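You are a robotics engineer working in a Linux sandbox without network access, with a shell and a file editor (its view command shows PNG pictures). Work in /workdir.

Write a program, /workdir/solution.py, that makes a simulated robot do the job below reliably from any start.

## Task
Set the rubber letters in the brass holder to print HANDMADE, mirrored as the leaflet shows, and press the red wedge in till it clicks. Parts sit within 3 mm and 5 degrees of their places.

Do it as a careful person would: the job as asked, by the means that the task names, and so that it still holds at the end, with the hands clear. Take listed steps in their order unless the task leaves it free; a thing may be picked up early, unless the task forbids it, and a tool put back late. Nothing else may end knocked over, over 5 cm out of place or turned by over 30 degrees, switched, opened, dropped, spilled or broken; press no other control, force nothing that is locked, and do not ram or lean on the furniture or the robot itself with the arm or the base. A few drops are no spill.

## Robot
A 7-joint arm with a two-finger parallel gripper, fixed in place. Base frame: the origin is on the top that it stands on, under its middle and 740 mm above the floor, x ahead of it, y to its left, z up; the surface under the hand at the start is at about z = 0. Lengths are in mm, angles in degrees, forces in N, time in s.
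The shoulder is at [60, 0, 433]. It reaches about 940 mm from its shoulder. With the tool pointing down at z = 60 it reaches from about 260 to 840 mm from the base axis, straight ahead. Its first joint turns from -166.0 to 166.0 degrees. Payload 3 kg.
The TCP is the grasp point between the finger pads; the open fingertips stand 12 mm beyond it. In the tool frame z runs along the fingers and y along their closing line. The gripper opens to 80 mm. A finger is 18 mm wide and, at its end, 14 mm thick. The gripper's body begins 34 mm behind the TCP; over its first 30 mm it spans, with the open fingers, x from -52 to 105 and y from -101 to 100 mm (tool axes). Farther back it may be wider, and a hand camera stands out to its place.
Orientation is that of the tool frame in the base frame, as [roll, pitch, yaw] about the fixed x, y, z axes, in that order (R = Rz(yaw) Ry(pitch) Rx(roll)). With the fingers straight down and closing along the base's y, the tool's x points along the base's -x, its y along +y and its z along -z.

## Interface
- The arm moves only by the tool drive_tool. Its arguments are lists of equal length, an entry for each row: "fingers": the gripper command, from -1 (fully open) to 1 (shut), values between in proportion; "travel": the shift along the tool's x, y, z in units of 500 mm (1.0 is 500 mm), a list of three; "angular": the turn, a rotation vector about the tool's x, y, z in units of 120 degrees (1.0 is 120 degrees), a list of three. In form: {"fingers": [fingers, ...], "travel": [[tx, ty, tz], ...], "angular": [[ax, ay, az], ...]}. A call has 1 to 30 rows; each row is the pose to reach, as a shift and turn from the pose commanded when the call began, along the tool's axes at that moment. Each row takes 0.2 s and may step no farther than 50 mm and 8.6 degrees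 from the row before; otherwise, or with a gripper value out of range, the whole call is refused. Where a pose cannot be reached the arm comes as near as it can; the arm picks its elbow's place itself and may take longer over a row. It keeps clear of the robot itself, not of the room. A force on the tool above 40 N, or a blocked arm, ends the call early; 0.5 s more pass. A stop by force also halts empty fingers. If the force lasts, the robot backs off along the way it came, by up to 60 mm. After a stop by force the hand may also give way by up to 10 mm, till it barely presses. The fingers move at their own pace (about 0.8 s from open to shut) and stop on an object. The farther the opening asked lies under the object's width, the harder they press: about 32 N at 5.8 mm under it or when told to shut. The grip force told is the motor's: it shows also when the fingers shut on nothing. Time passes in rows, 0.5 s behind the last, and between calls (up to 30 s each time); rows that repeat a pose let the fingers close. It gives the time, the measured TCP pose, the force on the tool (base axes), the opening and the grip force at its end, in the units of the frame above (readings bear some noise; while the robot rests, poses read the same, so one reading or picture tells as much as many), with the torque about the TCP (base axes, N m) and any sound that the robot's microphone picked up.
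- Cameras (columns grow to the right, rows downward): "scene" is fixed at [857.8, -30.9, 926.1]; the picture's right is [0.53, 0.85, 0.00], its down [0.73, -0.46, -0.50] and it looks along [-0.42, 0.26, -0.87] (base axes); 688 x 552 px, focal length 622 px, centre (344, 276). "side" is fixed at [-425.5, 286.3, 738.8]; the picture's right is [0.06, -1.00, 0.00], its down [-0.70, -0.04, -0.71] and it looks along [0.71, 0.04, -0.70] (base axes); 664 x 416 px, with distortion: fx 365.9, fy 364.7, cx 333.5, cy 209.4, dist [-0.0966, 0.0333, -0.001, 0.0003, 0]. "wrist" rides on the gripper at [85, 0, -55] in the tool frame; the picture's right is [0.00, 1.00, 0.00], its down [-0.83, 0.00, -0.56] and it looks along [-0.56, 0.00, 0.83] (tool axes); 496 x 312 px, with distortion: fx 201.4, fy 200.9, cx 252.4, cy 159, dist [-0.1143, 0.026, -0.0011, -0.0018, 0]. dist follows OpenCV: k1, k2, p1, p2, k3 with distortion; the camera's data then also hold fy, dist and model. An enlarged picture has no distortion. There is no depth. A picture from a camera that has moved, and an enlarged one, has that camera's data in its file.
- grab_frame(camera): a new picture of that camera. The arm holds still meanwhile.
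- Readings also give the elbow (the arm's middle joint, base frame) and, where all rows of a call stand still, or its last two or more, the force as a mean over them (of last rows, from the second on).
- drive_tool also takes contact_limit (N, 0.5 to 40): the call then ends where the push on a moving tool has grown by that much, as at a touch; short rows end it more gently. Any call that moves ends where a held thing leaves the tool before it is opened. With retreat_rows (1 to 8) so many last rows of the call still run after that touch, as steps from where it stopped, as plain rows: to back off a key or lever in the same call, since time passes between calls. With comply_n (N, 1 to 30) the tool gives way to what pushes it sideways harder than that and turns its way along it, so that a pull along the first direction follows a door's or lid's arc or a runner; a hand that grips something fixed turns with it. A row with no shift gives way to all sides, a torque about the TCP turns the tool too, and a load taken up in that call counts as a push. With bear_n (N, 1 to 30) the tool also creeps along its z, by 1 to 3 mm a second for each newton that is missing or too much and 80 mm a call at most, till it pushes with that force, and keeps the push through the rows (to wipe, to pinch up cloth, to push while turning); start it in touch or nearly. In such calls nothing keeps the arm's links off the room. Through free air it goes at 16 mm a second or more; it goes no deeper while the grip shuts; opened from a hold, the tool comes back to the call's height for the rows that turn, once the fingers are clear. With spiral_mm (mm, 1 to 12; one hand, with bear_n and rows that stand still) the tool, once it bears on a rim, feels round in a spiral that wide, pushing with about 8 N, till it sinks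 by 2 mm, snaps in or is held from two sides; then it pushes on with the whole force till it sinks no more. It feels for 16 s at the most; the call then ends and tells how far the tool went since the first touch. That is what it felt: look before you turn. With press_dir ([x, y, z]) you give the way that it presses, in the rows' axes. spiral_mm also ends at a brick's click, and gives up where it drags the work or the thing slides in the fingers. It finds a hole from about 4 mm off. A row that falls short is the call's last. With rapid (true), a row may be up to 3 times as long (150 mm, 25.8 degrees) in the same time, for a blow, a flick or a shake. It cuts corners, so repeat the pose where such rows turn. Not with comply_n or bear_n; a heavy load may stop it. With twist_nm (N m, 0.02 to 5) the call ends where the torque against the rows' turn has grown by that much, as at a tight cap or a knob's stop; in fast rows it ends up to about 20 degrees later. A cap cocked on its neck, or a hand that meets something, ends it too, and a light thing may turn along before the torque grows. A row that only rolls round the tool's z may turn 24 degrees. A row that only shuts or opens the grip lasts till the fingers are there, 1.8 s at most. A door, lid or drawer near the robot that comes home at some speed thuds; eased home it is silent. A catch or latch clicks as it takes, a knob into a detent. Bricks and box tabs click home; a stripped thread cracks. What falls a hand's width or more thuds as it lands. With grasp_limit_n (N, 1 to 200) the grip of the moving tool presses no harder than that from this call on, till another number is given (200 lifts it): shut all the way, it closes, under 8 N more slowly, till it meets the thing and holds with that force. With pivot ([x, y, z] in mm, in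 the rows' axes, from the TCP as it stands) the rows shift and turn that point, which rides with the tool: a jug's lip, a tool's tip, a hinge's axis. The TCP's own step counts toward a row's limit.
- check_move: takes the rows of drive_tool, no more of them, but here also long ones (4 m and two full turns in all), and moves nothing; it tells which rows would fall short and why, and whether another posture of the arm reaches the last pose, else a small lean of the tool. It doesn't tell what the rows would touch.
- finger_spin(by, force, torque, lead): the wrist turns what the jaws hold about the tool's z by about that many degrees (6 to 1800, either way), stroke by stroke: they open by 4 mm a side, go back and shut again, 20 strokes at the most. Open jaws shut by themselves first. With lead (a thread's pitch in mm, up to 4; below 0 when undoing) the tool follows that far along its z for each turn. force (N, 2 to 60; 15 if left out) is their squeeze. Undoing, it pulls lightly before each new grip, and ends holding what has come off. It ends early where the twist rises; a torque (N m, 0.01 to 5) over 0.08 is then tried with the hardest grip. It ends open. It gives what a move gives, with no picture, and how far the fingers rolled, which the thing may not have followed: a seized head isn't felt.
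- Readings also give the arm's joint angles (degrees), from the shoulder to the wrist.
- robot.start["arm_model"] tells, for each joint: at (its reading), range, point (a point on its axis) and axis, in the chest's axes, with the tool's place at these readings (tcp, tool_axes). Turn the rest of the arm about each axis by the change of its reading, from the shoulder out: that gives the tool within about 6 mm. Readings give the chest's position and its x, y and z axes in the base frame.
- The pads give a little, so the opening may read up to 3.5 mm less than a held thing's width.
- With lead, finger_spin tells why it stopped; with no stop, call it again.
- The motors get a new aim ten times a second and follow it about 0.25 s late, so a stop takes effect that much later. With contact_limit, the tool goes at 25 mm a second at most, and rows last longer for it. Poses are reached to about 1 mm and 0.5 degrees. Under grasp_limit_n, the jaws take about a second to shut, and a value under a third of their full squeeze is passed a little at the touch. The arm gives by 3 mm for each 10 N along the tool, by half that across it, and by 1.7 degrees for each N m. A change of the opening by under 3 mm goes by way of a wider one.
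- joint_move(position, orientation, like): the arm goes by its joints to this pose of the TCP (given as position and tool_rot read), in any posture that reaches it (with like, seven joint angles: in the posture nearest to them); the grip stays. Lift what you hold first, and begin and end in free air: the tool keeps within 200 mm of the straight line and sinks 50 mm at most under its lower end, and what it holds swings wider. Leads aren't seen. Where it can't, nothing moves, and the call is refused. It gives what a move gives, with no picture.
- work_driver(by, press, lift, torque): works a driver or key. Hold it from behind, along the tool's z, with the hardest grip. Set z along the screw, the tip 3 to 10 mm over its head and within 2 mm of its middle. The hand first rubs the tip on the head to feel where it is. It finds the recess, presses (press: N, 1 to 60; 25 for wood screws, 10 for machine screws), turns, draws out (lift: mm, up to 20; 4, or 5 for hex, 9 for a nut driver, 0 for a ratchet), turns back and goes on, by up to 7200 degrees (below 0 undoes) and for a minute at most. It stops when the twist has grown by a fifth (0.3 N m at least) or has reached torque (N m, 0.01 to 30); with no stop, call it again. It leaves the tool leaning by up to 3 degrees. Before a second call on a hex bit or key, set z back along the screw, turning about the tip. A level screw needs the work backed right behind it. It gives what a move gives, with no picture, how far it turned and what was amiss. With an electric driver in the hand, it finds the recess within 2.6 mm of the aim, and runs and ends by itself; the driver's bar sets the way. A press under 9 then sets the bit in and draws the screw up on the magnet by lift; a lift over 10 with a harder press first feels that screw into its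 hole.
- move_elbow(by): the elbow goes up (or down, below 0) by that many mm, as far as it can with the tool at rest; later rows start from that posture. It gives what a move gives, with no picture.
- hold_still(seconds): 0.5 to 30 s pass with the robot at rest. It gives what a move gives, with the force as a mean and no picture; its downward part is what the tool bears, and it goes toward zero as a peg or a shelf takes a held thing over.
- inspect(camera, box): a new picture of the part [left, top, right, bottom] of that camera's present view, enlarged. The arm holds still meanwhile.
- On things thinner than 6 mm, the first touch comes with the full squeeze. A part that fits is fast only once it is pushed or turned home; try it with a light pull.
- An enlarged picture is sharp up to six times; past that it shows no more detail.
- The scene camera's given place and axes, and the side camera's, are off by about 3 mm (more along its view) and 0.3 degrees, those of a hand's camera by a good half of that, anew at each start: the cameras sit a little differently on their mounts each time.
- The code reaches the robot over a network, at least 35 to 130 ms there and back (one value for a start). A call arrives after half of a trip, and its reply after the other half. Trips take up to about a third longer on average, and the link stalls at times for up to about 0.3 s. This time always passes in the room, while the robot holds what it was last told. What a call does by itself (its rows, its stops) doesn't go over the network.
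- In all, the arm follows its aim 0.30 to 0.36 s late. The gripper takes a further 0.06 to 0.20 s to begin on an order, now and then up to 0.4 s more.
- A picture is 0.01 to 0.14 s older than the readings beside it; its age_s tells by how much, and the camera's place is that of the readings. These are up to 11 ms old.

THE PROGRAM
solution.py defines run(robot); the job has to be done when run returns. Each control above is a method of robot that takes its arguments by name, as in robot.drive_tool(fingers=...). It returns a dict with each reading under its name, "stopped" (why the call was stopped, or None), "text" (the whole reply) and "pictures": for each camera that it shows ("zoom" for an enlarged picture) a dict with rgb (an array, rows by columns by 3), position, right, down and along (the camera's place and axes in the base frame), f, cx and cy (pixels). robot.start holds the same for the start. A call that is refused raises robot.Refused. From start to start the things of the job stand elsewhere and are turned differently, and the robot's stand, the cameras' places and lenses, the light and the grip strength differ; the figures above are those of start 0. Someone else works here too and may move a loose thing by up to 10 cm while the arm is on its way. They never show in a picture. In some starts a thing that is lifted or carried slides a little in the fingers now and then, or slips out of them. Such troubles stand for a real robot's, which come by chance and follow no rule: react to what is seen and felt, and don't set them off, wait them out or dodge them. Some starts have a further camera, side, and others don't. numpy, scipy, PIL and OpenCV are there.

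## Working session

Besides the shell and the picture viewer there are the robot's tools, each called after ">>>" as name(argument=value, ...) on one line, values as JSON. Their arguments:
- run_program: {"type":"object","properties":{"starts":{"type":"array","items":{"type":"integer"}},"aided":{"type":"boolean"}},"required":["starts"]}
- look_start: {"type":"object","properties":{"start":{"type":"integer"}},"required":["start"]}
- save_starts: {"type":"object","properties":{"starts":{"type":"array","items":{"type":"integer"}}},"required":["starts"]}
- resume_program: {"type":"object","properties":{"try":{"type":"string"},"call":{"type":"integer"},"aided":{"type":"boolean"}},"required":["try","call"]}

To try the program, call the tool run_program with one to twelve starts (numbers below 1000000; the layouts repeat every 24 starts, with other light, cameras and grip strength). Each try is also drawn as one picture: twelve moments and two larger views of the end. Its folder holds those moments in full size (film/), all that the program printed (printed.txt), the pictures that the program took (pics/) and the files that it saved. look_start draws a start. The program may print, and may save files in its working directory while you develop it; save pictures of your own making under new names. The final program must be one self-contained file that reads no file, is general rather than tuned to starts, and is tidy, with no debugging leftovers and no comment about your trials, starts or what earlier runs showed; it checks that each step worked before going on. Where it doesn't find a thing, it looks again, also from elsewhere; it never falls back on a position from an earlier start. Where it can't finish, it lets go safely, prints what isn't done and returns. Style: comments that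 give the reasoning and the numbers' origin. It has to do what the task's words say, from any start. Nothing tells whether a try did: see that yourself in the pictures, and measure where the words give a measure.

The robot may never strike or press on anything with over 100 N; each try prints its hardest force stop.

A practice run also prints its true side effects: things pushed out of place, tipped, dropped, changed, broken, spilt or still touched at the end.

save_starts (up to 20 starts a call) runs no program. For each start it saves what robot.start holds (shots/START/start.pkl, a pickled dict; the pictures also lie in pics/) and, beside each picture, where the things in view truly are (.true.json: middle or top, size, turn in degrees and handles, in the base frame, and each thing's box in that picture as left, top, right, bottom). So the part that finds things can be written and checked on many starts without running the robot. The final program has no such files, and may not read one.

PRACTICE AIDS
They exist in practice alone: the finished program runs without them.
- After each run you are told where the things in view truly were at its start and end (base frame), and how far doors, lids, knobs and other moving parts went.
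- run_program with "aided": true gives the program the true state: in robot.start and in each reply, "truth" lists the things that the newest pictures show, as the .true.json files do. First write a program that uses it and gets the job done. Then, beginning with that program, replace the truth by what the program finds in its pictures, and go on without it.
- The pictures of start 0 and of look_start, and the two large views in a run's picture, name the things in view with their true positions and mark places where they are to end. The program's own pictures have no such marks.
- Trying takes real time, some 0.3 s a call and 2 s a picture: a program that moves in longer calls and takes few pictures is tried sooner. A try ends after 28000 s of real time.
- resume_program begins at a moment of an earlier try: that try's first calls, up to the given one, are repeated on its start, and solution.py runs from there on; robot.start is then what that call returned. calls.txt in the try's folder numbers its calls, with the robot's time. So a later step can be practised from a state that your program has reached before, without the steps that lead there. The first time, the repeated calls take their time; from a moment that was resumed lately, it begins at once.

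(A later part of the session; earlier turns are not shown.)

```bash
cd /workdir; cat src/40_parts.py; cat dev/trace.py; cat dev/lib.py; cat dev/t_17.py
```

```text
# ---------------------------------------------------------------------------------------------
# The parts, as measured in enlarged pictures, and how they are found and read
# ---------------------------------------------------------------------------------------------

def rectangle(half_x, half_y, z):
    return np.array([(-half_x, -half_y, z), (half_x, -half_y, z), (half_x, half_y, z), (-half_x, half_y, z)])


def seam(half_x, half_y, z):
    """A line round a block, as an outline on each of its sides."""
    ring = rectangle(half_x, half_y, z)
    return [(ring[[k, (k + 1) % 4]], normal)
            for k, normal in enumerate([(0, -1, 0), (1, 0, 0), (0, 1, 0), (-1, 0, 0)])]


# The holder's origin is under its middle and its x points to the red mark. A piece's origin is its
# middle, and in its place its axes are the holder's: a letter has its rubber at +z and its label
# at -y, the wedge has its tip at -z and its slope at +x.
MARK = rectangle(4, 6, 25.1) + (91.7, 0, 0)
HOLDER = Shape([corners((-100.3, -22, 1), (100.3, 22, 8)), corners((-97, -18.9, 8), (97, 18.9, 25))],
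               [(MARK, UP)], pitch=3)
HOLDER_BOXES = [box(np.eye(4), low, high) for low, high in [
    ((-100, -22, 0), (100, 22, 8.5)), ((-97, -19, 8), (97, -10.4, 25)), ((-97, 10.4, 8), (97, 19, 25)),
    ((-97, -19, 8), (-88.5, 19, 25)), ((88, -19, 8), (97, 19, 25))]]
LETTER = Shape([np.vstack([corners((-10, -10, -17), (10, 10, 14)), rectangle(9, 9, -18)]),
                corners((-9.6, -9.6, 14), (9.6, 9.6, 16.5))], seam(10, 10, 14))
WEDGE = Shape([np.vstack([corners((-7.5, -9.9, 3), (7.5, 9.9, 22)), rectangle(4.15, 9.9, -22) - (3.35, 0, 0)])],
              seam(7.5, 9.9, 3))

# The leaflet's steps, from the holder's plain end: HANDMADE reads mirrored from above. The channel's
# floor is 9 mm up, it begins 88.5 mm from the middle, and the letters are 20 mm wide.
STEPS = [(name, shift(-78.5 + 20 * k, 0, 27)) for k, name in enumerate("EDAMDNAH")]
STEPS.append(("wedge", shift(79.5, 0, 31)))

# The faces that a piece can rest on, each with the turn after which it looks the same.
RESTS = {LETTER: [(np.eye(4), 90), (turn("y", 90), 360), (turn("y", 180), 90)],
         WEDGE: [(turn(axis, angle), 360) for axis, angle in
                 [("y", 0), ("y", -90), ("y", 75), ("y", 180), ("x", 90), ("x", -90)]]}

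# The middle lines of the letters' strokes as they show on the rubber, mirrored. O, R, S and T are
# the spare letters in the boards.
GLYPHS = {
    "A": [[(-5, -7.5), (0, 7.5), (5, -7.5)], [(-3, -2.4), (3, -2.4)]],
    "D": [[(7, 5.8), (0, 5.8), (-2.6, 5), (-4.3, 3), (-4.9, 0), (-4.3, -3), (-2.6, -5), (0, -5.8), (7, -5.8)],
          [(4.8, -8), (4.8, 8)]],
    "E": [[(-8, 5.8), (8, 5.8)], [(-8, -5.8), (8, -5.8)], [(-4.4, 0.3), (4.3, 0.3)], [(4.6, -8), (4.6, 8)]],
    "H": [[(-4.8, -8), (-4.8, 8)], [(4.8, -8), (4.8, 8)], [(-4.7, 0.3), (4.7, 0.3)]],
    "M": [[(-5.3, -8), (-5.3, 7), (-3.8, 7), (0, -5), (3.8, 7), (5.3, 7), (5.3, -8)]],
    "N": [[(-4.8, 8), (-4.8, -7), (-4, -7), (4, 7), (4.8, 7), (4.8, -8)]],
    "O": [[(0, 6), (2.6, 5.2), (4.3, 3.1), (4.9, 0), (4.3, -3.1), (2.6, -5.2), (0, -6), (-2.6, -5.2),
           (-4.3, -3.1), (-4.9, 0), (-4.3, 3.1), (-2.6, 5.2), (0, 6)]],
    "R": [[(7, 5.8), (-2.2, 5.8), (-4.2, 3.7), (-4.2, 1.5), (-2.2, -0.5), (4.3, -0.5)], [(-1.5, -1), (-5.3, -7.5)],
          [(4.7, -8), (4.7, 8)]],
    "S": [[(-4.2, 4.5), (-2.8, 5.5), (0, 5.9), (3, 5.2), (4.4, 3), (2.8, 1), (-2.8, -1), (-4.6, -3.3),
           (-3, -5.5), (0, -5.9), (3, -5.5), (4.8, -4.5)]],
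    "T": [[(-8, 5.8), (8, 5.8)], [(0, 5.7), (0, -8)]]}
# The rubber's face, and the label, which is 0.62 times as large and not mirrored.
TYPE_FACE = shift(z=16.9)
LABEL_FACE = shift(0, -10, 6.5) @ turn("x", 90) @ np.diag([-0.62, 0.62, 1, 1])
# The turns that leave a letter's outline the same: the last four swap head and foot.
BLOCK_TURNS = [flip @ turn("z", roll) for flip in (np.eye(4), shift(z=-1.5) @ turn("x", 180))
               for roll in range(0, 360, 90)]


def ink_of(brightness):
    """Strokes, on cells of 0.5 mm, freed of the shading."""
    return blur(brightness, 7) - blur(brightness, 1)


def glyph_ink(strokes):
    """A glyph on cells of 0.5 mm. It is 13.4 x 14.6 mm; its strokes are 3.7 mm wide and 2.9 mm high."""
    paper = np.ones((185, 185), np.float32)
    cv2.polylines(paper, [(np.array(line) * 10 + 92).round().astype(np.int32) for line in strokes], False, 0, 28)
    paper = np.pad(cv2.erode(paper, np.ones((1, 9)))[19:166, 25:160], ((19, 19), (25, 25)), constant_values=1)
    return ink_of(cv2.resize(paper, (37, 37), interpolation=cv2.INTER_AREA))[2:-2, 2:-2]


GLYPH_INKS = [glyph_ink(strokes) for strokes in GLYPHS.values()]


def face_votes(looks, face):
    """How much a face speaks for each glyph: from -0.4 if it is bare to 0.6, and 0 if it is unseen."""
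    votes, weights = np.zeros(len(GLYPHS)), 0.0
    for view, T in looks:
        plane = T @ face
        sight = view.eye - plane[:3, 3]
        slant, spots = sight @ plane[:3, 2] / length(sight), apply(plane, rectangle(7, 7, 0.5))
        if slant > 0.3 and view.shows(spots).all() and not hidden(view.screens, view.eye, spots).any():
            sharp = blur(np.log(view.rgb[..., 0] + 12), 0.15 * view.scale(plane[:3, 3]))
            ink = ink_of(view.flatten(sharp, plane @ shift(-9, -9), 0.5, (37, 37)))
            # Wood grain and noise are far fainter than print, and must not count as much.
            clear = np.clip(ink[4:-4, 4:-4].std() / 0.06, 0, 1)
            scores = [cv2.matchTemplate(ink, glyph, cv2.TM_CCOEFF_NORMED).max() for glyph in GLYPH_INKS]
            weight = (slant * 200 / max(length(sight), 200)) ** 2
            votes += weight * (clear * np.array(scores) - 0.4)
            weights += weight
    return votes / max(weights, 0.08)


def redness(view, points):
    """Red over green at these points: 0.25 on wood and brass, 0.6 and more on red."""
    return tints(sample(blur(view.rgb, 1), view.project(points)[None]))[0, :, 1]


def in_view(view, shape, T):
    """The share of a shape that a view shows."""
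    spots = apply(T, shape.vertices * 0.7)
    return (view.shows(spots) & ~hidden(view.screens, view.eye, spots)).mean()


# Of a piece's edges, 0.8 to 0.95 fit where it truly is, and mostly under 0.65 in a wrong pose.
GOOD_FIT = 0.7


def lean_of(shape, T):
    """By how much a piece is off resting flat on a face."""
    ups = np.vstack([np.eye(3), -np.eye(3)] + [rest[2, :3] for rest, _ in RESTS[shape]])
    return np.degrees(np.arccos(min((ups @ T[2, :3]).max(), 1)))


def fit_piece(view, shape, T):
    """Fits a piece as it is tilted, then freely. A leaning pose is unlikely, and has to fit better."""
    T, share = fit([view], shape, T, (4, 4, 3, 0.7, 0.7, 8), reaches=(2.5, 1.6, 1, 0.7, 0.5))
    share -= 0.1 * (lean_of(shape, T) > 4)
    if share > 0.8:
        return T, share
    leaning, better = fit([view], shape, T, (4, 4, 4, 15, 15, 10), reaches=(4, 3, 2.5, 1.6, 1, 0.7, 0.5))
    return (leaning, better - 0.1) if better - 0.1 > share else (T, share)


def candidates(view, near, radius, levels):
    """Shapes and poses of a piece that may rest near a point, at about one of these levels; the best first."""
    grid = np.mgrid[-radius:radius:2.0, -radius:radius:2.0, 0:1].reshape(3, -1).T + near
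    red = (redness(view, grid) > 0.48).sum() > 20  # 80 mm2, a quarter of the wedge's end
    found, warm = [], warmth(view)
    for shape, level in itertools.product([LETTER, WEDGE] if red else [LETTER], levels):
        poses, tried = [], []
        for rest, period in RESTS[shape]:
            at = view.on_plane(view.project(near), UP * (level - apply(rest, shape.vertices)[:, 2].min()))
            poses += [pose(at) @ turn("z", yaw) @ rest for yaw in range(0, period, 10)]
        for _, T in match(view, shape, poses, radius):
            if len(tried) < 5 and all(apart(T, other)[0] > 5 or apart(T, other)[1] > 15 for other in tried):
                tried.append(T)
                T, share = fit_piece(view, shape, T)
                spots = apply(T, shape.vertices * 0.5)
                is_red = np.median(redness(view, spots)) > 0.45
                is_brass = np.median(sample(warm, view.project(spots)[None])) > 0.8
                # No piece is inside another thing; 3 mm are allowed for the errors of both.
                core = apply(T, skin(3 - shape.half, shape.half - 3, 5) * (0.3 if shape is WEDGE else 1, 1, 1))
                clash = any(gap_to(screen, core).min() < 0 for screen in view.screens)
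                if not clash and (is_red if shape is WEDGE else not (is_red or is_brass)):
                    found.append((share * min(1, in_view(view, shape, T) / 0.6), shape, T))
    return sorted(found, key=lambda entry: -entry[0])


def scatter(view, T):
    """The covariance of a piece's place in one view: 0.4 % of the distance sideways, 1.5 % in depth."""
    sight = T[:3, 3] - view.eye
    return 0.004 ** 2 * (sight @ sight) * np.eye(3) + 0.015 ** 2 * np.outer(sight, sight)


# What a piece may rest on: the bench or a board; the channel's floor, the holder's rim or the row.
ON_BENCH, ON_HOLDER = (0, 6), (9, 25, 45)


class Piece:
    """A letter or the wedge. Its looks are the views of it where it is now, each with its pose in it."""

    def __init__(self, shape, T, floors):
        self.shape, self.name = shape, None
        self.put(T, floors)

    def put(self, T, floors):
        self.pose, self.floors, self.looks = T, floors, []
        self.oriented = self.studied = False

    @property
    def centre(self):
        return self.pose[:3, 3]

    @property
    def box(self):
        return self.pose, self.shape.half

    @property
    def level(self):
        return apply(self.pose, self.shape.vertices)[:, 2].min()

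    @property
    def seen_closely(self):
        return any(length(view.eye - self.centre) < 260 for view, _ in self.looks)

    def note(self, view, T):
        """Takes in one more look; earlier ones that disagree with it are void."""
        twins = [T @ block for block in BLOCK_TURNS] if self.shape is LETTER else [T]
        T = min(twins, key=lambda twin: apart(self.pose, twin)[1])

        def agrees(old_view, old):
            miss, both = (T - old)[:3, 3], scatter(view, T) + scatter(old_view, old)
            return apart(old, T)[1] < 15 and miss @ np.linalg.solve(both, miss) < 4 ** 2

        kept = [look for look in self.looks if agrees(*look)]
        self.studied &= len(kept) > 0
        self.looks = kept + [(view, T)]
        weights = [np.linalg.inv(scatter(*look)) for look in self.looks]
        spread = np.linalg.inv(sum(weights))
        centre = spread @ sum(weight @ each[:3, 3] for weight, (_, each) in zip(weights, self.looks))
        self.pose = pose(centre, self.looks[np.argmax([np.trace(weight) for weight in weights])][1][:3, :3])
        # The floor is known better than the depth in a picture, so the piece is slid onto it. Fits
        # come out about 1.3 mm too low, as the shadow hides the foot.
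        rise = min((floor - self.level for floor in self.floors), key=lambda rise: abs(rise - 1.3))
        if rise > -4:
            self.pose = pose(spread[2] / spread[2, 2] * rise) @ self.pose
        self.read()

    def read(self):
        """Tells the letter and turns its pose to suit.

        Only the label tells which way up H and N are; only its profile makes sure of the wedge.
        """
        if self.shape is WEDGE:
            sights = [(view.eye - self.centre) / length(view.eye - self.centre) for view, _ in self.looks]
            self.name, self.oriented = "wedge", np.abs(np.array(sights) @ self.pose[:3, 1]).max() > 0.4
            return
        votes = np.array([face_votes(self.looks, block @ TYPE_FACE) + 0.5 * face_votes(self.looks, block @ LABEL_FACE)
                          for block in BLOCK_TURNS])
        votes[0] += 0.015  # a tie leaves the pose as it is
        block, glyph = np.unravel_index(votes.argmax(), votes.shape)
        self.pose = self.pose @ BLOCK_TURNS[block]
        self.looks = [(view, T @ BLOCK_TURNS[block]) for view, T in self.looks]
        # The closest pair of glyphs, D and O, differ by 0.1.
        best = votes[block, glyph]
        self.margins = best, best - np.delete(votes, glyph, 1).max(), best - np.delete(votes[:, glyph], block).max()
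        named = best > 0.2 and best - np.delete(votes, glyph, 1).max() > 0.04
        self.name = list(GLYPHS)[glyph] if named else None
        self.oriented = named and best - np.delete(votes[:, glyph], block).max() > 0.08

    def refit(self, view):
        """Finds the piece again in a view, about where it was; false if it doesn't show there."""
        T, share = fit_piece(view, self.shape, self.pose)
        # Its pose so far wins a tie.
        found = [(share + 0.03, self.shape, T)] + candidates(view, self.centre, 12, (self.level,))
        share, _, T = max((entry for entry in found if entry[1] is self.shape), key=lambda entry: entry[0])
        if share > GOOD_FIT - 0.05:
            self.note(view, T)
        return share > GOOD_FIT - 0.05


def match_holder(view, near):
    """The holder's rough pose near a point, with either end as its x, and its score."""
    score, T = 0.0, pose(near * (1, 1, 0))
    for reach in (110, 25):  # once more from where it was found, as the perspective there differs
        found = match(view, HOLDER, [pose(T[:3, 3]) @ turn("z", yaw) for yaw in range(0, 180, 4)], reach)
        score, T = found[0] if found else (0.0, T)
    return T, score


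def ends_shown(view, brass, T):
    """For each end of the holder in plain view, how well the brass stops there: up to 1."""
    scores = []
    for end in (T, T @ turn("z", 180)):
        # Lines 3 to 4 mm inside and outside the end's lower and upper edges.
        inside, beyond = (apply(end, [(x, y, z) for x, z in lines for y in range(-16, 17, 4)])
                          for lines in (((97, 3), (94, 22)), ((104, 0), (101, 28))))
        beyond = view.on_plane(view.project(beyond), np.zeros(3))
        beyond = beyond[~hidden(moved(T, HOLDER_BOXES), view.eye, beyond, 1.5)]
        inside, beyond = (spots[view.shows(spots) & ~hidden(view.screens, view.eye, spots, 1.5)]
                          for spots in (inside, beyond))
        if min(len(inside), len(beyond)) > 3:
            scores.append(sample(brass, view.project(inside)[None]).mean() - sample(brass, view.project(beyond)[None]).mean())
    return np.array(scores)


FLAT = (4, 4, 0.01, 0.01, 0.01, 3)  # how far the holder may be from a guess: it lies flat on the bench


def fit_holder(view, T, ends):
    """The holder's pose, or None unless that many of its ends show: its long edges fit anywhere along it."""
    brass, slides = (warmth(view) > 0.35).astype(np.float32), np.arange(-30, 31, 1.5)
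    for reaches in ((7, 5, 3), (3, 2)):
        T, _ = fit([view], HOLDER, T, FLAT, reaches=reaches)
        scores = np.array([(ends_shown(view, brass, T @ shift(x)) - 0.3).sum() for x in slides])
        T = T @ shift(np.median(slides[scores > scores.max() - 0.1]))
    T, share = fit([view], HOLDER, T, FLAT, reaches=(3, 2, 1.4, 1, 0.8, 0.6))
    return T if share > 0.45 and (ends_shown(view, brass, T) > 0.6).sum() >= ends else None


def mark_seen(view, T):
    """Whether the red mark is where a pose of the holder has it."""
    spots = apply(T, np.mgrid[87:97:2.0, -5:6:2.0, 25:26].reshape(3, -1).T)
    spots = spots[view.shows(spots) & ~hidden(view.screens, view.eye, spots)]
    return len(spots) > 10 and (redness(view, spots) > 0.45).mean() > 0.25

# ---- development tracing (not part of the final program)
import functools,time,traceback,pickle
np.set_printoptions(precision=1,suppress=True,linewidth=220)
DEPTH=[0]; ARM=[None]; SHOTS=[]; TRUTH={}; LOG=open('log.txt','w'); NPIC=[0]
def say(*a):
    print('%6.1f'%ARM[0].reply['time_s'] if ARM[0] else '','  '*DEPTH[0],*a,file=LOG,flush=True)
def brief(x):
    if isinstance(x,Piece): return '<%s%s %s up%s n%d %s>'%(x.name,'' if x.oriented else '?',x.centre.round(1),(x.pose[2,:3].round(1)+0).tolist(),len(x.looks),' '.join('%.2f'%m for m in getattr(x,'margins',[])))
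    if isinstance(x,Grip): return 'Grip(w%.0f %s %s %s J%s)'%(x.width,step_of(inverse(x.held)),'K' if x.askew else '',np.array(x.way.shifts).round().tolist(),x.way.joints.round())
    if isinstance(x,Place): return 'Place(%s %s)'%(step_of(x.pose),x.in_slot)
    if isinstance(x,np.ndarray): return str(step_of(x)) if x.shape==(4,4) else str(x)
    if isinstance(x,View): return 'view'
    if isinstance(x,(tuple,list)): return '('+', '.join(map(brief,x))+')'
    if callable(x) or isinstance(x,Way): return '.'
    if isinstance(x,float): return '%.2f'%x
    return str(x)[:60]
def traced(owner,name,enter=True,after=None,show=True):
    f=getattr(owner,name) if owner else globals()[name]
    @functools.wraps(f)
    def g(*a,**k):
        args=brief(a[1:] if owner else a) if show else ''
        if enter: say(name,args)
        DEPTH[0]+=1
        try: r=f(*a,**k)
        finally: DEPTH[0]-=1
        extra=after(a,r) if after else ''
        if not enter or r is not None or extra: say(name,'' if enter else args,'->',brief(r),extra)
        return r
    if owner: setattr(owner,name,g)
    else: globals()[name]=g
for n in 'survey take bring insert set_down press_wedge drag_holder confirm advance see_hold'.split(): traced(Job,n)
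for n in 'study calibrate find_holder search search_holder take_stock clear_doubt check_row seated'.split(): traced(Bench,n)
traced(Bench,'see',False,lambda a,r:'#%d '%NPIC[0]+brief(a[1])+terr(a[1]),False)
traced(Bench,'examine',False,lambda a,r:'#%d '%NPIC[0]+' '.join(brief(p)+terr(p) for p in a[0].loose if length(p.centre-a[1])<35 and p.looks and p.looks[-1][0].number==NPIC[0]))
traced(Bench,'track_holder',False,lambda a,r:brief(a[0].holder)+herr(a[0].holder),False)
traced(Bench,'spot_holder',False,lambda a,r:brief(a[0].holder))
traced(Bench,'look',False,lambda a,r:'loose %s doubts %s'%(''.join((p.name or '?')[0] for p in a[0].loose),brief(a[0].doubts)),False)
for n in 'grip place holder_drag'.split(): traced(Planner,n,False,show=False)
traced(None,'locate_leaflet',False,show=False); traced(None,'square_to_wall',False,show=False)
def terr(p):
    ts=[t for t in TRUTH.values() if 'board' not in t['name']]
    if not ts: return ''
    t=min(ts,key=lambda t:length(np.array(t['centre'])-p.centre)); return ' truth %s err %s'%(t['name'][-5:],p.centre-t['centre'])
def herr(H):
    t=[t for t in TRUTH.values() if 'holder' in t['name']]
    return ' err %s %.1f'%((H[:3,3]-t[0]['centre'])[:2],(heading(H[:3,0])-t[0]['yaw']+180)%360-180) if t else ''
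_call=Arm.call
def call(self,control,**k):
    ARM[0]=self; before=self.reply; ok=_call(self,control,**k); r=self.reply
    if r is before: say('REFUSED',control.__name__,str(k)[:200])
    elif r['stopped'] or 'heard' in r['text']: say('STOP',r['stopped'],r['position'],r['force'],r['opening'],[l for l in r['text'].splitlines() if l.startswith('heard')])
    elif length(r['force'])>3: say('force',r['position'],r['force'])
    if self.room is not None and r is not before:
        g=self.room.arm_gap(self.joints[None])[0]
        if g<4 or abs(self.joints[2])>42 and abs(self.joints[1])>15: say('ARM gap %.0f'%g,control.__name__,self.joints.round(),r['position'])
    return ok
Arm.call=call
_travel=Arm.travel
def travel(self,end):
    ok=_travel(self,end)
    if not ok: say('TRAVEL FAILED',end,self.joints)
    elif np.abs(self.joints-end).max()>8: say('POSTURE DIFFERS',end,self.joints)
    return ok
Arm.travel=travel
_view=Arm.view
def view(self,picture):
    v=_view(self,picture); NPIC[0]+=1; v.number=NPIC[0]
    if NPIC[0]>330: raise RuntimeError('picture cap')
    SHOTS.append(dict(n=NPIC[0],t=self.reply['time_s'],jpg=cv2.imencode('.png',v.rgb.astype(np.uint8))[1],K=v.K,told=v.told,mount=self.mount,screens=v.screens,tool=self.tool,truth=list(TRUTH.values()))); return v
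Arm.view=view
_fit=fit
def fit(views,shape,T,spread,*a,**k):
    r=_fit(views,shape,T,spread,*a,**k)
    import sys
    who=sys._getframe(1).f_code.co_name
    if who in('seated','calibrate') or who=='fit_holder' and len(k['reaches'])>3 or who=='refit' and tuple(sys._getframe(1).f_locals['step'])==(0,0,0):
        say('   fit',who,'#%s'%[getattr(v,'number',0) for v in views],step_of(inverse(T)@r[0]),'%.2f'%r[1],brief(r[2:]))
    return r
_run=run
def run(robot):
    for name in ('grab_frame','inspect'):
        def wrap(f):
            def g(**k):
                r=f(**k); tr=r.get('truth')
                if tr:
                    TRUTH.clear()
                    for t in (tr if isinstance(tr,list) else tr['things']): TRUTH[(t['name'],tuple(t['centre']))]=t
                return r
            return g
        try: setattr(robot,name,wrap(getattr(robot,name)))
        except Exception as e: print(e)
    t0=time.time()
    try: _run(robot)
    except Exception: print(traceback.format_exc()[-1500:]); say(traceback.format_exc())
    print('pictures',NPIC[0],'real %.0f cpu %.0f'%(time.time()-t0,time.process_time()),'drops',ARM[0] and ARM[0].drops)
    pickle.dump(SHOTS,open('shots.pkl','wb'))
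import glob,sys,time
sys.path.insert(0,'/workdir/dev')
from u import *
for _f in sorted(glob.glob('/workdir/src/*.py')): exec(compile(open(_f).read(),_f,'exec'))
np.set_printoptions(precision=2,suppress=True,linewidth=200)
def mkview(x,mount=None):
    v=View.__new__(View); v.told=x['told']; v.pose=x['told'] if mount is None else x['told']@mount
    v.K=x['K']; v.dist=np.zeros(5); v.rgb=x['rgb'].astype(np.float32); v.size=np.array(x['rgb'].shape[1::-1]); v.screens=list(x.get('screens',[])); return v
def data(s): return pickle.load(open(f'/workdir/data/d{s}.pkl','rb'))
def tpose(th): return pose(th[1])@turn('z',th[2])
def overlay(v,shape,T,k=2,crop=None):
    im=cv2.resize(np.clip(v.rgb*1.2,0,255).astype(np.uint8),None,fx=k,fy=k,interpolation=cv2.INTER_CUBIC)
    p,n=shape.edges(v,T); px=(v.project(apply(T,p))+0.5)*k-0.5
    for q in px: cv2.circle(im,(int(round(q[0])),int(round(q[1]))),1,(0,255,0),-1)
    if crop:
        c=px.mean(0).astype(int) if len(px) else np.array([200,200]); im=np.pad(im,((crop,crop),(crop,crop),(0,0)))[c[1]:c[1]+2*crop,c[0]:c[0]+2*crop]
    return im
def shots(run):
    import glob
    S=pickle.load(open(glob.glob(f'/workdir/runs/{run:03d}_*/shots.pkl' if isinstance(run,int) else f'/workdir/runs/{run}/shots.pkl')[0],'rb')); V={}
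    for x in S:
        x['rgb']=cv2.imdecode(x['jpg'],1); v=mkview(x,x['mount']); v.tool=x['tool']; v.t=x['t']; v.truth=x.get('truth'); V[x['n']]=v
    return V
def show(ims,cols=3,w=None): mont([i.rgb.astype(np.uint8) if isinstance(i,View) else i for i in ims],cols,'/workdir/pics/z.png',w)
from t_plan import *
def state(run,s,k,upto):
    a,b=world(s); V=shots(run); b.bare[:]=False
    for n,v in V.items():
        if n<=upto and v.K[0,0]<215: b.chart_bare(v)
    for (name,slot),p in list(zip(STEPS,list(b.loose)))[:k]:
        p.pose=b.holder@slot; b.loose.remove(p); b.placed.append(p)
    return a,b
def draw(b,marks=()):
    im=cv2.resize(np.dstack([b.bare*120+40]*3).astype(np.uint8),None,fx=4,fy=4,interpolation=0)
    px=lambda p:tuple(int(x) for x in apply(inverse(b.chart),np.array(p,float))[:2])
    for m,h in b.obstacles()+STAND+[b.room.sheet]:
        for p in apply(m,skin(-h,h,4)): cv2.circle(im,px(p),1,(255,200,0),-1)
    for p,c in marks: cv2.circle(im,px(p),4,c,-1)
    return im[::-1].copy()
if __name__=='__main__':
    a,b=state('020_start17',17,3,72); P=Planner(b); p=b.loose[0]; slot=STEPS[3][1]
    S=P.spots(p); marks=[(s,(0,255,0) if i<15 else (0,120,255)) for i,s in enumerate(S)]
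    for k in range(4):
        t0=time.time(); g=P.grip(p,slot); a.reply=dict(a.reply); r=a.route(g.way.joints); a.reply['joint angles']=g.way.joints; pl=P.place(p,g,slot)
        print(step_of(inverse(g.held)),g.way.joints,r is not None,step_of(pl.pose),pl.way.joints,pl.in_slot,time.time()-t0); marks.append((pl.pose[:3,3],(255,0,0)))
        if pl.in_slot: break
        p.pose=pl.pose
    show([draw(b,marks)],1)
    a.reply['joint angles']=[66.6,27.5,-21.4,151.5,-12.2,-3.9,66.5]; a.reply['opening']=32; end=np.array([106.5,54.9,-47.9,154.8,13.1,-5.6,92.7])
    line=np.linspace(a.joints,end,12); print(a.room.free_gap(line,a.body()),a.room.arm_gap(line),a.kinematics.forward(line)[0][:,2,3]); t0=time.time(); print(a.route(end),time.time()-t0)
```

```bash
cd /workdir; cat dev/lg.sh; W=200 SKIP=xxx dev/lg.sh 020_start21 | tail -75
```

```text
#!/bin/bash
# short log: lg.sh run [from] [to]
f=$(ls -d /workdir/runs/$(printf %03d ${1%%_*})_start${1##*_})/log.txt
awk -v a=${2:-0} -v b=${3:-99999} '{t=$1+0} t>=a && t<=b' $f | sed -E 's/stopped in row ([0-9]+): the force on the tool changed by as much as was asked; the commanded pose now lies on the row.s line, as far along as the tool got/touch r\1/; s/ +/ /g; s/ \[\[[^J]*J/ J/g; s/-0\. /0 /g; s/-0\.0,/0,/g' | grep -v -E "${SKIP:-^ ?[0-9.]+ (study|bring|insert \(|see_hold|place|grip|advance|confirm \(|seated \(|look|examine|take ->|find_holder)}" | cut -c1-${W:-170}ls: cannot access '/workdir/runs/016_startstart21': No such file or directory
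awk: fatal: cannot open file `/log.txt' for reading: No such file or directory
```

```bash
cd /workdir; cat src/30_fit.py; cat dev/t_plan.py
```

```text
# ---------------------------------------------------------------------------------------------
# Fitting solid models to the edges in pictures
# ---------------------------------------------------------------------------------------------

class Shape:
    """Convex parts, and outlines drawn on them, as points along their edges.

    An outline is a closed polygon with the normal of the face that bears it.
    """

    def __init__(self, parts, outlines=(), pitch=1.5):
        self.vertices = np.vstack(parts)
        self.half = np.abs(self.vertices).max(0)
        self.planes, lines = [], []
        for part in parts:
            planes = np.unique(ConvexHull(part).equations.round(5), axis=0)
            self.planes.append(planes)
            on_plane = np.abs(part @ planes[:, :3].T + planes[:, 3]) < 1e-2
            for a, b in itertools.combinations(range(len(part)), 2):
                normals = planes[on_plane[a] & on_plane[b], :3]
                if len(normals) == 2:
                    lines.append((part[a], part[b], *normals))
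        for polygon, normal in outlines:
            lines += [(a, b, normal, normal) for a, b in zip(polygon, np.roll(polygon, -1, 0))]
        rows = []
        for a, b, first, second in lines:
            count = int(round(length(b - a) / pitch))
            rows += [(a + (b - a) * (k + 0.5) / count, (b - a) / length(b - a), first, second)
                     for k in range(count)]
        self.points, self.along, *self.normals = np.array(rows, float).transpose(1, 0, 2)

    def hides(self, eye, points):
        """Whether the shape is between an eye and each point, all in its own frame."""
        hidden = np.zeros(len(points), bool)
        for planes in self.planes:
            start = points @ planes[:, :3].T + planes[:, 3] + 0.15  # a point on a face is not hidden by it
            rate = (eye - points) @ planes[:, :3].T
            cross = -start / np.where(np.abs(rate) < 1e-9, 1e-9, rate)
            enter = np.where(rate < 0, cross, 0).max(1).clip(0)
            hidden |= enter < np.where(rate >= 0, cross, 1).min(1).clip(None, 1)
        return hidden

    def edges(self, view, T, bold=False):
        """The edge points that a view shows, with their normals in the picture.

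        Soft creases between two faces that are both in view are left out: they hardly show.
        The bold edges are the outer contour and the outlines.
        """
        eye = apply(inverse(T), view.eye)
        first, second = (((eye - self.points) * normal).sum(1) > 0 for normal in self.normals)
        bend = (self.normals[0] * self.normals[1]).sum(1)
        keep = (first | second) & ~(first & second & (bend > 0.5) & (bend < 0.999))
        keep &= ~self.hides(eye, self.points) & view.shows(apply(T, self.points), 3)
        if bold:
            behind = self.points + (self.points - eye)
            keep &= (bend > 0.999) | ((first ^ second) & ~self.hides(eye, behind))
        keep[keep] = ~hidden(view.screens, view.eye, apply(T, self.points[keep]))
        points = self.points[keep]
        along = view.project(apply(T, points + 0.2 * self.along[keep])) - view.project(apply(T, points))
        return points, along[:, ::-1] * (1, -1) / (length(along)[:, None] + 1e-9)


def tints(rgb):
    """Red over blue and red over green, as logarithms, which a shadow hardly changes."""
    logs = np.log(rgb + 8)
    return logs[..., :1] - logs[..., 2:0:-1]


def find_edges(view, pixels, normals, reach, by_tint):
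    """For each point, the offset along its normal of the likeliest edge, and that edge's contrast.

    Tint alone passes over shadows and highlights; plain colours place an edge without bias.
    """
    sigma = max(0.8, reach / 7)
    offsets = np.linspace(-reach - sigma, reach + sigma, 41)
    profile = sample(blur(view.rgb, sigma), pixels[:, None] + offsets[:, None] * normals[:, None])
    if by_tint:
        profile = 0.5 * tints(profile)
    else:
        profile = profile @ np.array([[0.25, 0.25, 0.25], [1.2, 0, -1.2], [1.2, -1.2, 0]]).T
        profile /= profile[..., :1].mean(1, keepdims=True) + 20
    slope = length(np.gradient(profile, offsets, axis=1)) * sigma
    peak = (slope[:, 1:-1] >= slope[:, :-2]) & (slope[:, 1:-1] > slope[:, 2:])
    best = (peak * np.sqrt(slope[:, 1:-1]) * np.exp(-0.7 * (offsets[1:-1] / reach) ** 2)).argmax(1)
    rows = np.arange(len(pixels))
    before, at, after = (slope[rows, best + k] for k in range(3))
    between = np.clip(0.5 * (after - before) / (2 * at - before - after + 1e-9), -0.5, 0.5)
    return offsets[best + 1] + between * (offsets[1] - offsets[0]), at * peak[rows, best]


def fit(views, shape, T, spread, axes=np.eye(3), reaches=(3, 2, 1.2, 0.8, 0.6), mount=None):
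    """Moves a shape till its edges lie on those in the views; gives its pose and the share that do.

    The spread says how far it may be from T: three shifts and three turns along the given axes.
    Each round looks for edges within one of the reaches; the wide ones use only the bold edges and
    tint, so as not to catch on a parallel edge nearby. With a mount, the hand camera's place is
    solved for too and given as a third result.
    """
    frame = pose(T[:3, 3], axes)
    # The hand camera is said to be off by about 1.7 mm and 0.17 degrees.
    spread = np.array([*spread, *([2, 2, 2, 0.2, 0.2, 0.2] if mount is not None else [])], float)
    state = np.r_[np.zeros(6), step_of(mount) if mount is not None else []]

    def placed(state):
        if mount is not None:
            for view in views:
                view.pose = view.told @ nudge(state[6:])
        return frame @ nudge(state) @ inverse(frame) @ T

    def across(state):
        """Where each edge point lies along its normal, in mm."""
        now = placed(state)
        return np.concatenate([(view.project(apply(now, points)) * normals).sum(1) / scale
                               for view, points, normals, scale in seen])

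    share = 0.0
    for reach in reaches:
        now, seen, offsets, contrast = placed(state), [], [], []
        for view in views:
            points, normals = shape.edges(view, now, bold=reach > 1.5)
            if len(points):
                scale = view.scale(apply(now, points.mean(0)))
                found = find_edges(view, view.project(apply(now, points)), normals, max(reach * scale, 2),
                                   by_tint=reach > 1.5)
                seen.append((view, points, normals, scale))
                offsets.append(found[0] / scale)
                contrast.append(found[1])
        if sum(map(len, offsets)) < 20:
            share = 0.0
            break
        offsets, contrast, here = np.concatenate(offsets), np.concatenate(contrast), across(state)
        slopes = np.array([across(state + 0.01 * unit) - here for unit in np.eye(len(state))]).T / 0.01
        # Sensor noise gives contrasts up to about 0.015. An edge point counts as good to 0.4 mm,
        # more than its own noise, as neighbours err alike.
        trust, step = np.clip((contrast - 0.012) / 0.04, 0, 1), np.zeros(len(state))
        for _ in range(5):
            weights = trust / (1 + ((offsets - slopes @ step) / (0.35 * reach)) ** 2) ** 2 / 0.4 ** 2
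            step = np.linalg.solve(slopes.T * weights @ slopes + np.diag(spread ** -2),
                                   slopes.T @ (weights * offsets) - state / spread ** 2)
        state = state + step
        share = np.mean(np.exp(-((offsets - slopes @ step) / 0.3) ** 2) * (contrast > 0.02))
    return (placed(state), share) + ((nudge(state[6:]),) if mount is not None else ())


def warmth(view):
    """How much warmer than the bench each pixel is: the fingers 0.15, rubber 0.3, wood 0.5, brass 0.9.

    The grey bench is the coldest thing that fills much of a picture, so it gives the camera's cast.
    """
    tint = tints(blur(view.rgb, 0.8))[..., 0]
    return tint - np.percentile(tint[view.rgb.any(-1)], 20)


def match(view, shape, poses, radius, normal=UP):
    """Slides a shape's picture over a view, for poses about one point, in a plane through each.

    Gives scores (up to 1) and poses, the best first. Half of a score is for edges that run as the
    shape's do, half for a warm inside with a cold rim.
    """
    centre, size = poses[0][:3, 3], length(shape.half)
    scale = 6.4 / np.sqrt(size)  # coarse enough that an edge 5 degrees askew still counts
    half, slide = int(1.25 * size * scale) + 5, int(radius * scale)
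    part = view.around(centre, scale, half + slide)
    seen = cv2.erode(part.rgb.any(-1).astype(np.uint8), np.ones((5, 5), np.uint8)) > 0
    if not seen.any():
        return []
    pixels = np.dstack(np.meshgrid(*map(np.arange, part.size)))
    known = hidden(view.screens, part.eye, part.on_plane(pixels, np.zeros(3)), 0.5)
    colours = blur(np.dstack([0.4 * np.log(part.rgb.mean(-1) + 12), tints(part.rgb)]), 0.9)
    down, right = np.gradient(colours, axis=(0, 1))
    # Doubled angles make the two signs of a slope alike. Slopes of 0.03 a pixel are clear edges.
    runs = np.dstack([(right ** 2 - down ** 2).sum(-1), 2 * (right * down).sum(-1)])
    runs /= length(runs)[..., None] + 0.03 ** 2
    field = np.dstack([runs * seen[..., None], np.clip((warmth(part) - 0.18) / 0.08, -1, 1) * seen * ~known])
    far = np.hypot(*np.ogrid[-slide:slide + 1, -slide:slide + 1]) > slide
    bare, found = copy.copy(part), []
    bare.screens = []
    for T in poses:
        points, normals = shape.edges(bare, T)
        column, row = (bare.project(apply(T, points)) - slide).round().astype(int).clip(0, 2 * half).T
        template = np.zeros((2 * half + 1, 2 * half + 1, 3), np.float32)
        template[row, column, :2] = np.c_[normals[:, 0] ** 2 - normals[:, 1] ** 2, 2 * normals.prod(1)]
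        template /= 2 * max(len(set(zip(row, column))), 1)
        inside = np.zeros(template.shape[:2], np.uint8)
        hull = cv2.convexHull((bare.project(apply(T, shape.vertices)) - slide).round().astype(np.int32))
        cv2.fillConvexPoly(inside, hull, 1)
        rim = cv2.dilate(inside, np.ones((9, 9), np.uint8)) - inside
        template[..., 2] = inside / (4.0 * inside.sum() + 1) - rim / (4.0 * rim.sum() + 1)
        scores = cv2.matchTemplate(field.astype(np.float32), template, cv2.TM_CCORR) - far
        _, score, _, offset = cv2.minMaxLoc(scores)
        at = part.on_plane(part.project(T[:3, 3]) + offset - slide, T[:3, 3], normal)
        found.append((score, pose(at, T[:3, :3])))
    return sorted(found, key=lambda entry: -entry[0])
from lib import *
from table import TABLE
class R:
    class Refused(Exception): pass
def world(s):
    r=R(); r.start=start(s); a=Arm(r); L=np.array(TABLE[s][1]); a.room=Room(a.kinematics,L,pose(L[:3,3])@turn('z',45*round(heading(L[:3,0])/45))); b=Bench(a); th=TABLE[s][2]
    b.holder=pose(np.array(th[0][1])*(1,1,0))@turn('z',th[0][2]); b.bare[:]=True
    for t in truth(s):
        if 'board' in t['name']:
            B=box(pose(t['centre'])@turn('z',t['yaw']),-np.array(t['size'])/2,np.array(t['size'])/2); b.bare&=gap_to(B,b.cells)>9
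    for t in th[1:]:
        p=Piece.__new__(Piece); p.shape=WEDGE if 'wedge' in t[0] else LETTER; p.name=t[0][-1].upper() if p.shape is LETTER else 'wedge'
        p.pose=pose(t[1])@turn('z',t[2])@turn('y',{0:0,90:-90,76:75}[t[3]]); p.t=t; b.loose.append(p)
    for B in b.boxes(): b.bare&=gap_to(B,b.cells)>15
    return a,b
if __name__=='__main__':
  for s in eval(sys.argv[1]):
    a,b=world(s); P=Planner(b); out=[]; t0=time.time()
    if not P.slots_roomy(b.holder):
        d=P.holder_drag(); out.append('DRAG %s'%(d and d[1].round()))
        if d: b.holder=pose(d[1])@b.holder
    for (name,slot),p in zip(STEPS,list(b.loose)):
        txt=name[0]+('~' if p.t[3] else '')+':'
        for k in range(4):
            g=P.grip(p,slot)
            if not g: txt+='NOGRIP'; break
            tool=p.pose@inverse(g.held); a.reply=dict(a.reply); a.reply['joint angles']=g.way.joints
            pl=P.place(p,g,slot)
            txt+='%s%+.0f%s%s'%('xyz'[np.abs(g.held[1,:3]).argmax()],np.degrees(np.arcsin(tool[2,0])),'K' if g.askew else '','/' if length(g.way.shifts[-1][:2])>1 else '')
            if not pl: txt+='NOPLACE'; break
            if pl.in_slot: break
            txt+='>(%.0f)'%length(pl.pose[:3,3]-p.centre); p.pose=pl.pose
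        p.pose=b.holder@slot; b.loose.remove(p); b.placed.append(p); out.append(txt)
    print(s,' '.join(out),'%.0fs'%(time.time()-t0),flush=True)
```

```bash
cd /workdir; W=220 SKIP=xxx dev/lg.sh 20_21 | grep -n -E "seated|check_row|track_holder|Stuck|confirm" | tail -50; echo; W=220 SKIP=xxx dev/lg.sh 20_27 | grep -n -E "seated|check_row|track_holder|Stuck|confirm" | awk 'NR>40 && NR<125'
```

```text
388: 784.0 track_holder -> True [259.9 302.6 0. 0. 0 75.9] err [0.9 0.6] 0.9
389: 784.0 seated (0)
390: 784.0 fit seated #[126] [ 0.2 0.4 0.5 -0.6 0.3 -0.1] 0.79 ()
391: 784.0 seated -> <E [240.1 226.7 27.1] up[0.0, 0.0, 1.0] n1 0.70 0.36 0.40> 
392: 784.0 seated (1)
393: 784.0 fit seated #[127] [-0.1 0.3 0.2 -0.3 -0.2 0.1] 0.88 ()
394: 784.0 seated -> <D [245.2 245.8 27.1] up[0.0, 0.0, 1.0] n1 0.80 0.15 0.42> 
395: 784.0 seated (2)
396: 784.0 fit seated #[128] [-0.1 0.4 0.4 -0.4 -0.2 0. ] 0.90 ()
397: 784.0 seated -> <A [249.9 265.3 27.1] up[0.0, 0.0, 1.0] n1 0.79 0.71 0.79> 
399: 787.7 track_holder -> True [260. 301.8 0. 0. 0 75.7] err [ 1. -0.2] 0.7
400: 787.7 seated (3)
401: 787.7 fit seated #[130] [ 0.1 0.1 0.1 -0.2 -0.4 0.2] 0.74 ()
402: 787.7 seated -> <M [255.3 284. 27.1] up[0.0, 0.0, 1.0] n1 0.70 0.34 0.60> 
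403: 787.7 seated (4)
404: 787.7 fit seated #[131] [ 0.7 0.2 0.1 -0.4 0.2 -0.1] 0.91 ()
405: 787.7 seated -> <D [260.3 304. 27.1] up[0.0, 0.0, 1.0] n1 0.80 0.15 0.43> 
406: 787.7 seated (5)
407: 787.7 fit seated #[132] [ 0.8 0.3 0.4 -0.6 -1.3 0 ] 0.75 ()
408: 787.7 seated -> <N [265.1 323.6 27.3] up[0.0, 0.0, 1.0] n1 0.81 0.33 0.25> 
410: 791.4 track_holder -> True [260. 302.5 0. 0 0 75.6] err [1. 0.5] 0.6
411: 791.4 seated (6)
412: 791.4 fit seated #[134] [-0.2 0.1 0 -0.2 0.3 0.4] 0.74 ()
413: 791.4 seated -> <A [270.2 342.6 27.1] up[0.0, 0.0, 1.0] n1 0.78 0.67 0.78> 
414: 791.4 seated (7)
415: 791.4 fit seated #[135] [ 0.9 -0.1 -0.2 0. -0.4 0.1] 0.88 ()
416: 791.4 seated -> <H [275.7 362.9 27.1] up[0.0, 0.0, 1.0] n1 0.81 0.31 0.29> 
417: 791.4 check_row -> True 
430: 830.5 track_holder -> True [260.8 302.3 0. 0 0 75.2] err [1.8 0.3] 0.2
442: 860.3 confirm (<wedge? [281.2 379.6 31.5] up[0.0, 0.0, 1.0] n0 >)
443: 860.3 seated (8)
444: 860.3 fit seated #[142] [ 0. -0.1 0 -0.1 0.3 0.2] 0.88 ()
445: 860.3 seated -> <wedge? [281.3 379.1 31. ] up[0.0, 0.0, 1.0] n1 > 
446: 860.3 confirm -> True 
447: 860.3 check_row ()
449: 865.6 track_holder -> True [259.6 302. 0. 0. 0 75.7] err [0.6 1. ] 0.7
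450: 865.6 seated (0)
451: 865.6 fit seated #[144] [ 0.3 0.3 0.3 -0.4 0.2 -0.2] 0.77 ()
452: 865.6 seated -> <E [239.7 226.3 27.1] up[0.0, 0.0, 1.0] n1 0.69 0.35 0.38> 
453: 865.6 seated (1)
454: 865.6 fit seated #[145] [ 0.1 0.1 0.1 -0.2 -0.3 0.1] 0.87 ()
455: 865.6 seated -> <D [244.9 245.5 27.1] up[0.0, 0.0, 1.0] n1 0.79 0.16 0.43> 
456: 865.6 seated (2)
457: 865.6 fit seated #[146] [ 0. 0.3 0.3 -0.3 -0.1 -0.1] 0.92 ()
458: 865.6 seated -> <A [249.5 265. 27.1] up[0.0, 0.0, 1.0] n1 0.79 0.71 0.79> 
460: 869.6 track_holder -> True [259.2 299.2 0. 0. 0 75.7] err [ 0.2 -1.8] 0.7
461: 869.6 seated (3)
462: 869.6 fit seated #[148] [-0.8 0.1 0.1 -0.3 0.6 -0.1] 0.62 ()
464: 873.7 track_holder -> False [259.2 299.2 0. 0. 0 75.7] err [ 0.2 -1.8] 0.7
466: 873.7 check_row -> False 

251: 586.5 track_holder -> False [317.5 115.3 0. 0 0. 90.2] err [0.5 0.3] 0.2
254: 591.7 track_holder -> True [318.3 115.2 0 0 0. 90.2] err [1.3 0.2] 0.2
265: 627.6 confirm (<A? [317.7 157.5 27.8] up[0.0, 0.0, 1.0] n0 0.58 0.49 0.58>)
266: 627.6 seated (6)
267: 627.6 fit seated #[96] [ 0.1 -0.1 0. 0.2 -0.7 0.2] 0.94 ()
268: 627.6 seated -> <A [318.3 156.9 27.1] up[0.0, 0.0, 1.0] n1 0.57 0.51 0.57> 
269: 627.6 confirm -> True 
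299: 682.1 track_holder -> True [317.3 115.2 0 0 0. 90.3] err [0.3 0.2] 0.3
310: 718.4 confirm (<H? [317.3 177.6 27.6] up[0.0, 0.0, 1.0] n0 0.58 0.16 0.18>)
311: 718.4 seated (7)
312: 718.4 fit seated #[104] [-0.1 -0.1 0. 0.1 -0.1 0. ] 0.69 ()
314: 726.4 track_holder -> True [317.6 115. 0 0 0. 90. ] err [ 0.6 0 ] -0.0
315: 726.4 seated (7)
316: 726.4 fit seated #[106] [-0.3 0.2 0.1 -0.3 -0.3 0.1] 0.60 ()
317: 726.4 confirm -> False 
330: 761.7 track_holder -> True [317.2 115. 0. 0 0. 90.4] err [ 0.2 0 ] 0.4
343: 789.8 confirm (<H? [317.5 179.1 28.2] up[0.0, 0.0, 1.0] n0 0.83 0.29 0.29>)
344: 789.8 seated (7)
345: 789.8 fit seated #[114] [-0.3 -0.4 0 0.3 0. 0.1] 0.83 ()
347: 793.5 track_holder -> True [317.8 115. 0. 0 0. 90. ] err [0.8 0. ] -0.0
348: 793.5 seated (7)
349: 793.5 fit seated #[116] [ 0.6 0.4 0.3 -0.4 -0.2 0.1] 0.66 ()
350: 793.5 seated -> <H [317.4 177.2 27.1] up[0.0, 0.0, 1.0] n1 0.80 0.28 0.25> 
351: 793.5 confirm -> True 
352: 793.5 check_row ()
354: 797.7 track_holder -> True [317.6 115.2 0. 0 0. 90.1] err [0.6 0.2] 0.1
355: 797.7 seated (0)
356: 797.7 fit seated #[118] [ 0.1 0.2 0.1 -0.4 -0.1 0.1] 0.74 ()
357: 797.7 seated -> <E [317.4 36.7 27.1] up[0.0, 0.0, 1.0] n1 0.65 0.28 0.34> 
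358: 797.7 seated (1)
359: 797.7 fit seated #[119] [ 0.2 0.1 0.1 -0.1 0.1 -0.1] 0.84 ()
360: 797.7 seated -> <D [317.5 56.8 27. ] up[0.0, 0.0, 1.0] n1 0.81 0.15 0.42> 
361: 797.7 seated (2)
362: 797.7 fit seated #[120] [ 0.5 0.2 0. -0.3 0.3 0. ] 0.72 ()
363: 797.7 seated -> <A [317.5 77.1 27.1] up[0.0, 0.0, 1.0] n1 0.80 0.65 0.80> 
365: 801.2 track_holder -> True [317.5 115.2 0. 0 0. 90. ] err [0.5 0.2] 0.0
366: 801.2 seated (3)
367: 801.2 fit seated #[122] [ 0. 0.2 0.1 -0.4 0.2 0.2] 0.73 ()
368: 801.2 seated -> <M [317.4 96.8 27.1] up[0.0, 0.0, 1.0] n1 0.71 0.30 0.55> 
369: 801.2 seated (4)
370: 801.2 fit seated #[123] [ 0.5 0.1 -0.1 -0.3 -0.3 0.1] 0.83 ()
371: 801.2 seated -> <D [317.6 117.2 27.1] up[0.0, 0.0, 1.0] n1 0.79 0.13 0.41> 
372: 801.2 seated (5)
373: 801.2 fit seated #[124] [ 0.3 0.1 0.1 -0.2 0.3 0 ] 0.91 ()
374: 801.2 seated -> <N [317.4 137.1 27.1] up[0.0, 0.0, 1.0] n1 0.83 0.28 0.26> 
376: 804.7 track_holder -> True [317.5 115.1 0. 0 0. 89.8] err [0.5 0.1] -0.2
377: 804.7 seated (6)
378: 804.7 fit seated #[126] [ 0.4 0.1 0. -0.2 -0.8 0.3] 0.75 ()
379: 804.7 seated -> <A [317.7 157. 27.1] up[0.0, 0.0, 1.0] n1 0.79 0.66 0.79> 
380: 804.7 seated (7)
381: 804.7 fit seated #[127] [-0.2 0.3 0.3 -0.3 -0.6 0.2] 0.61 ()
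383: 810.1 track_holder -> True [317.9 115.1 0. 0 0. 90.1] err [0.9 0.1] 0.1
384: 810.1 seated (7)
385: 810.1 fit seated #[129] [-0.4 0.6 0 -0.4 0.1 0.1] 0.86 ()
386: 810.1 check_row -> False 
388: 810.1 confirm (<H? [317.3 177.2 27.1] up[0.0, 0.0, 1.0] n0 0.80 0.28 0.25>)
389: 810.1 seated (7)
390: 810.1 fit seated #[130] [-0.5 0.6 0. -0.5 0 0.1] 0.84 ()
392: 815.3 track_holder -> True [318.5 114.8 0. 0 0. 90.3] err [ 1.5 -0.2] 0.3
393: 815.3 seated (7)
394: 815.3 fit seated #[132] [ 0.2 -0.1 0. 0.1 -0.1 0. ] 0.57 ()
395: 815.3 seated -> <H [318.3 176.5 27. ] up[0.0, 0.0, 1.0] n1 0.37 0.07 0.11> 
396: 815.3 confirm -> True 
397: 815.3 check_row ()
399: 823.5 track_holder -> True [317.3 115.4 0. 0 0. 90.3] err [0.3 0.4] 0.3
400: 823.5 seated (0)
401: 823.5 fit seated #[134] [0 0.2 0.1 -0.5 0.1 0.1] 0.75 ()
402: 823.5 seated -> <E [317.4 36.9 27.1] up[0.0, 0.0, 1.0] n1 0.64 0.28 0.34> 
403: 823.5 seated (1)
404: 823.5 fit seated #[135] [ 0.1 0.3 0.2 -0.5 0. -0.1] 0.75 ()
405: 823.5 seated -> <D [317.2 57. 27.1] up[0.0, 0.0, 1.0] n1 0.80 0.15 0.42> 
406: 823.5 seated (2)
407: 823.5 fit seated #[136] [ 0.4 0.1 0. -0.3 0.3 0.1] 0.75 ()
408: 823.5 seated -> <A [317.4 77.3 27.1] up[0.0, 0.0, 1.0] n1 0.81 0.68 0.81> 
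410: 827.2 track_holder -> True [317.3 115.1 0. 0 0. 90. ] err [0.3 0.1] -0.0
411: 827.2 seated (3)
412: 827.2 fit seated #[138] [ 0.3 0.1 0. -0.2 -0.4 0.2] 0.68 ()
413: 827.2 seated -> <M [317.2 96.9 27.1] up[0.0, 0.0, 1.0] n1 0.70 0.29 0.54> 
414: 827.2 seated (4)
415: 827.2 fit seated #[139] [ 0.5 0.1 -0.1 -0.1 -0.1 0. ] 0.81 ()
416: 827.2 seated -> <D [317.3 117.1 27. ] up[0.0, 0.0, 1.0] n1 0.77 0.12 0.39> 
417: 827.2 seated (5)
418: 827.2 fit seated #[140] [ 0.5 0.2 0.1 -0.5 0.3 -0.1] 0.86 ()
419: 827.2 seated -> <N [317. 137.2 27.1] up[0.0, 0.0, 1.0] n1 0.82 0.29 0.26> 
```

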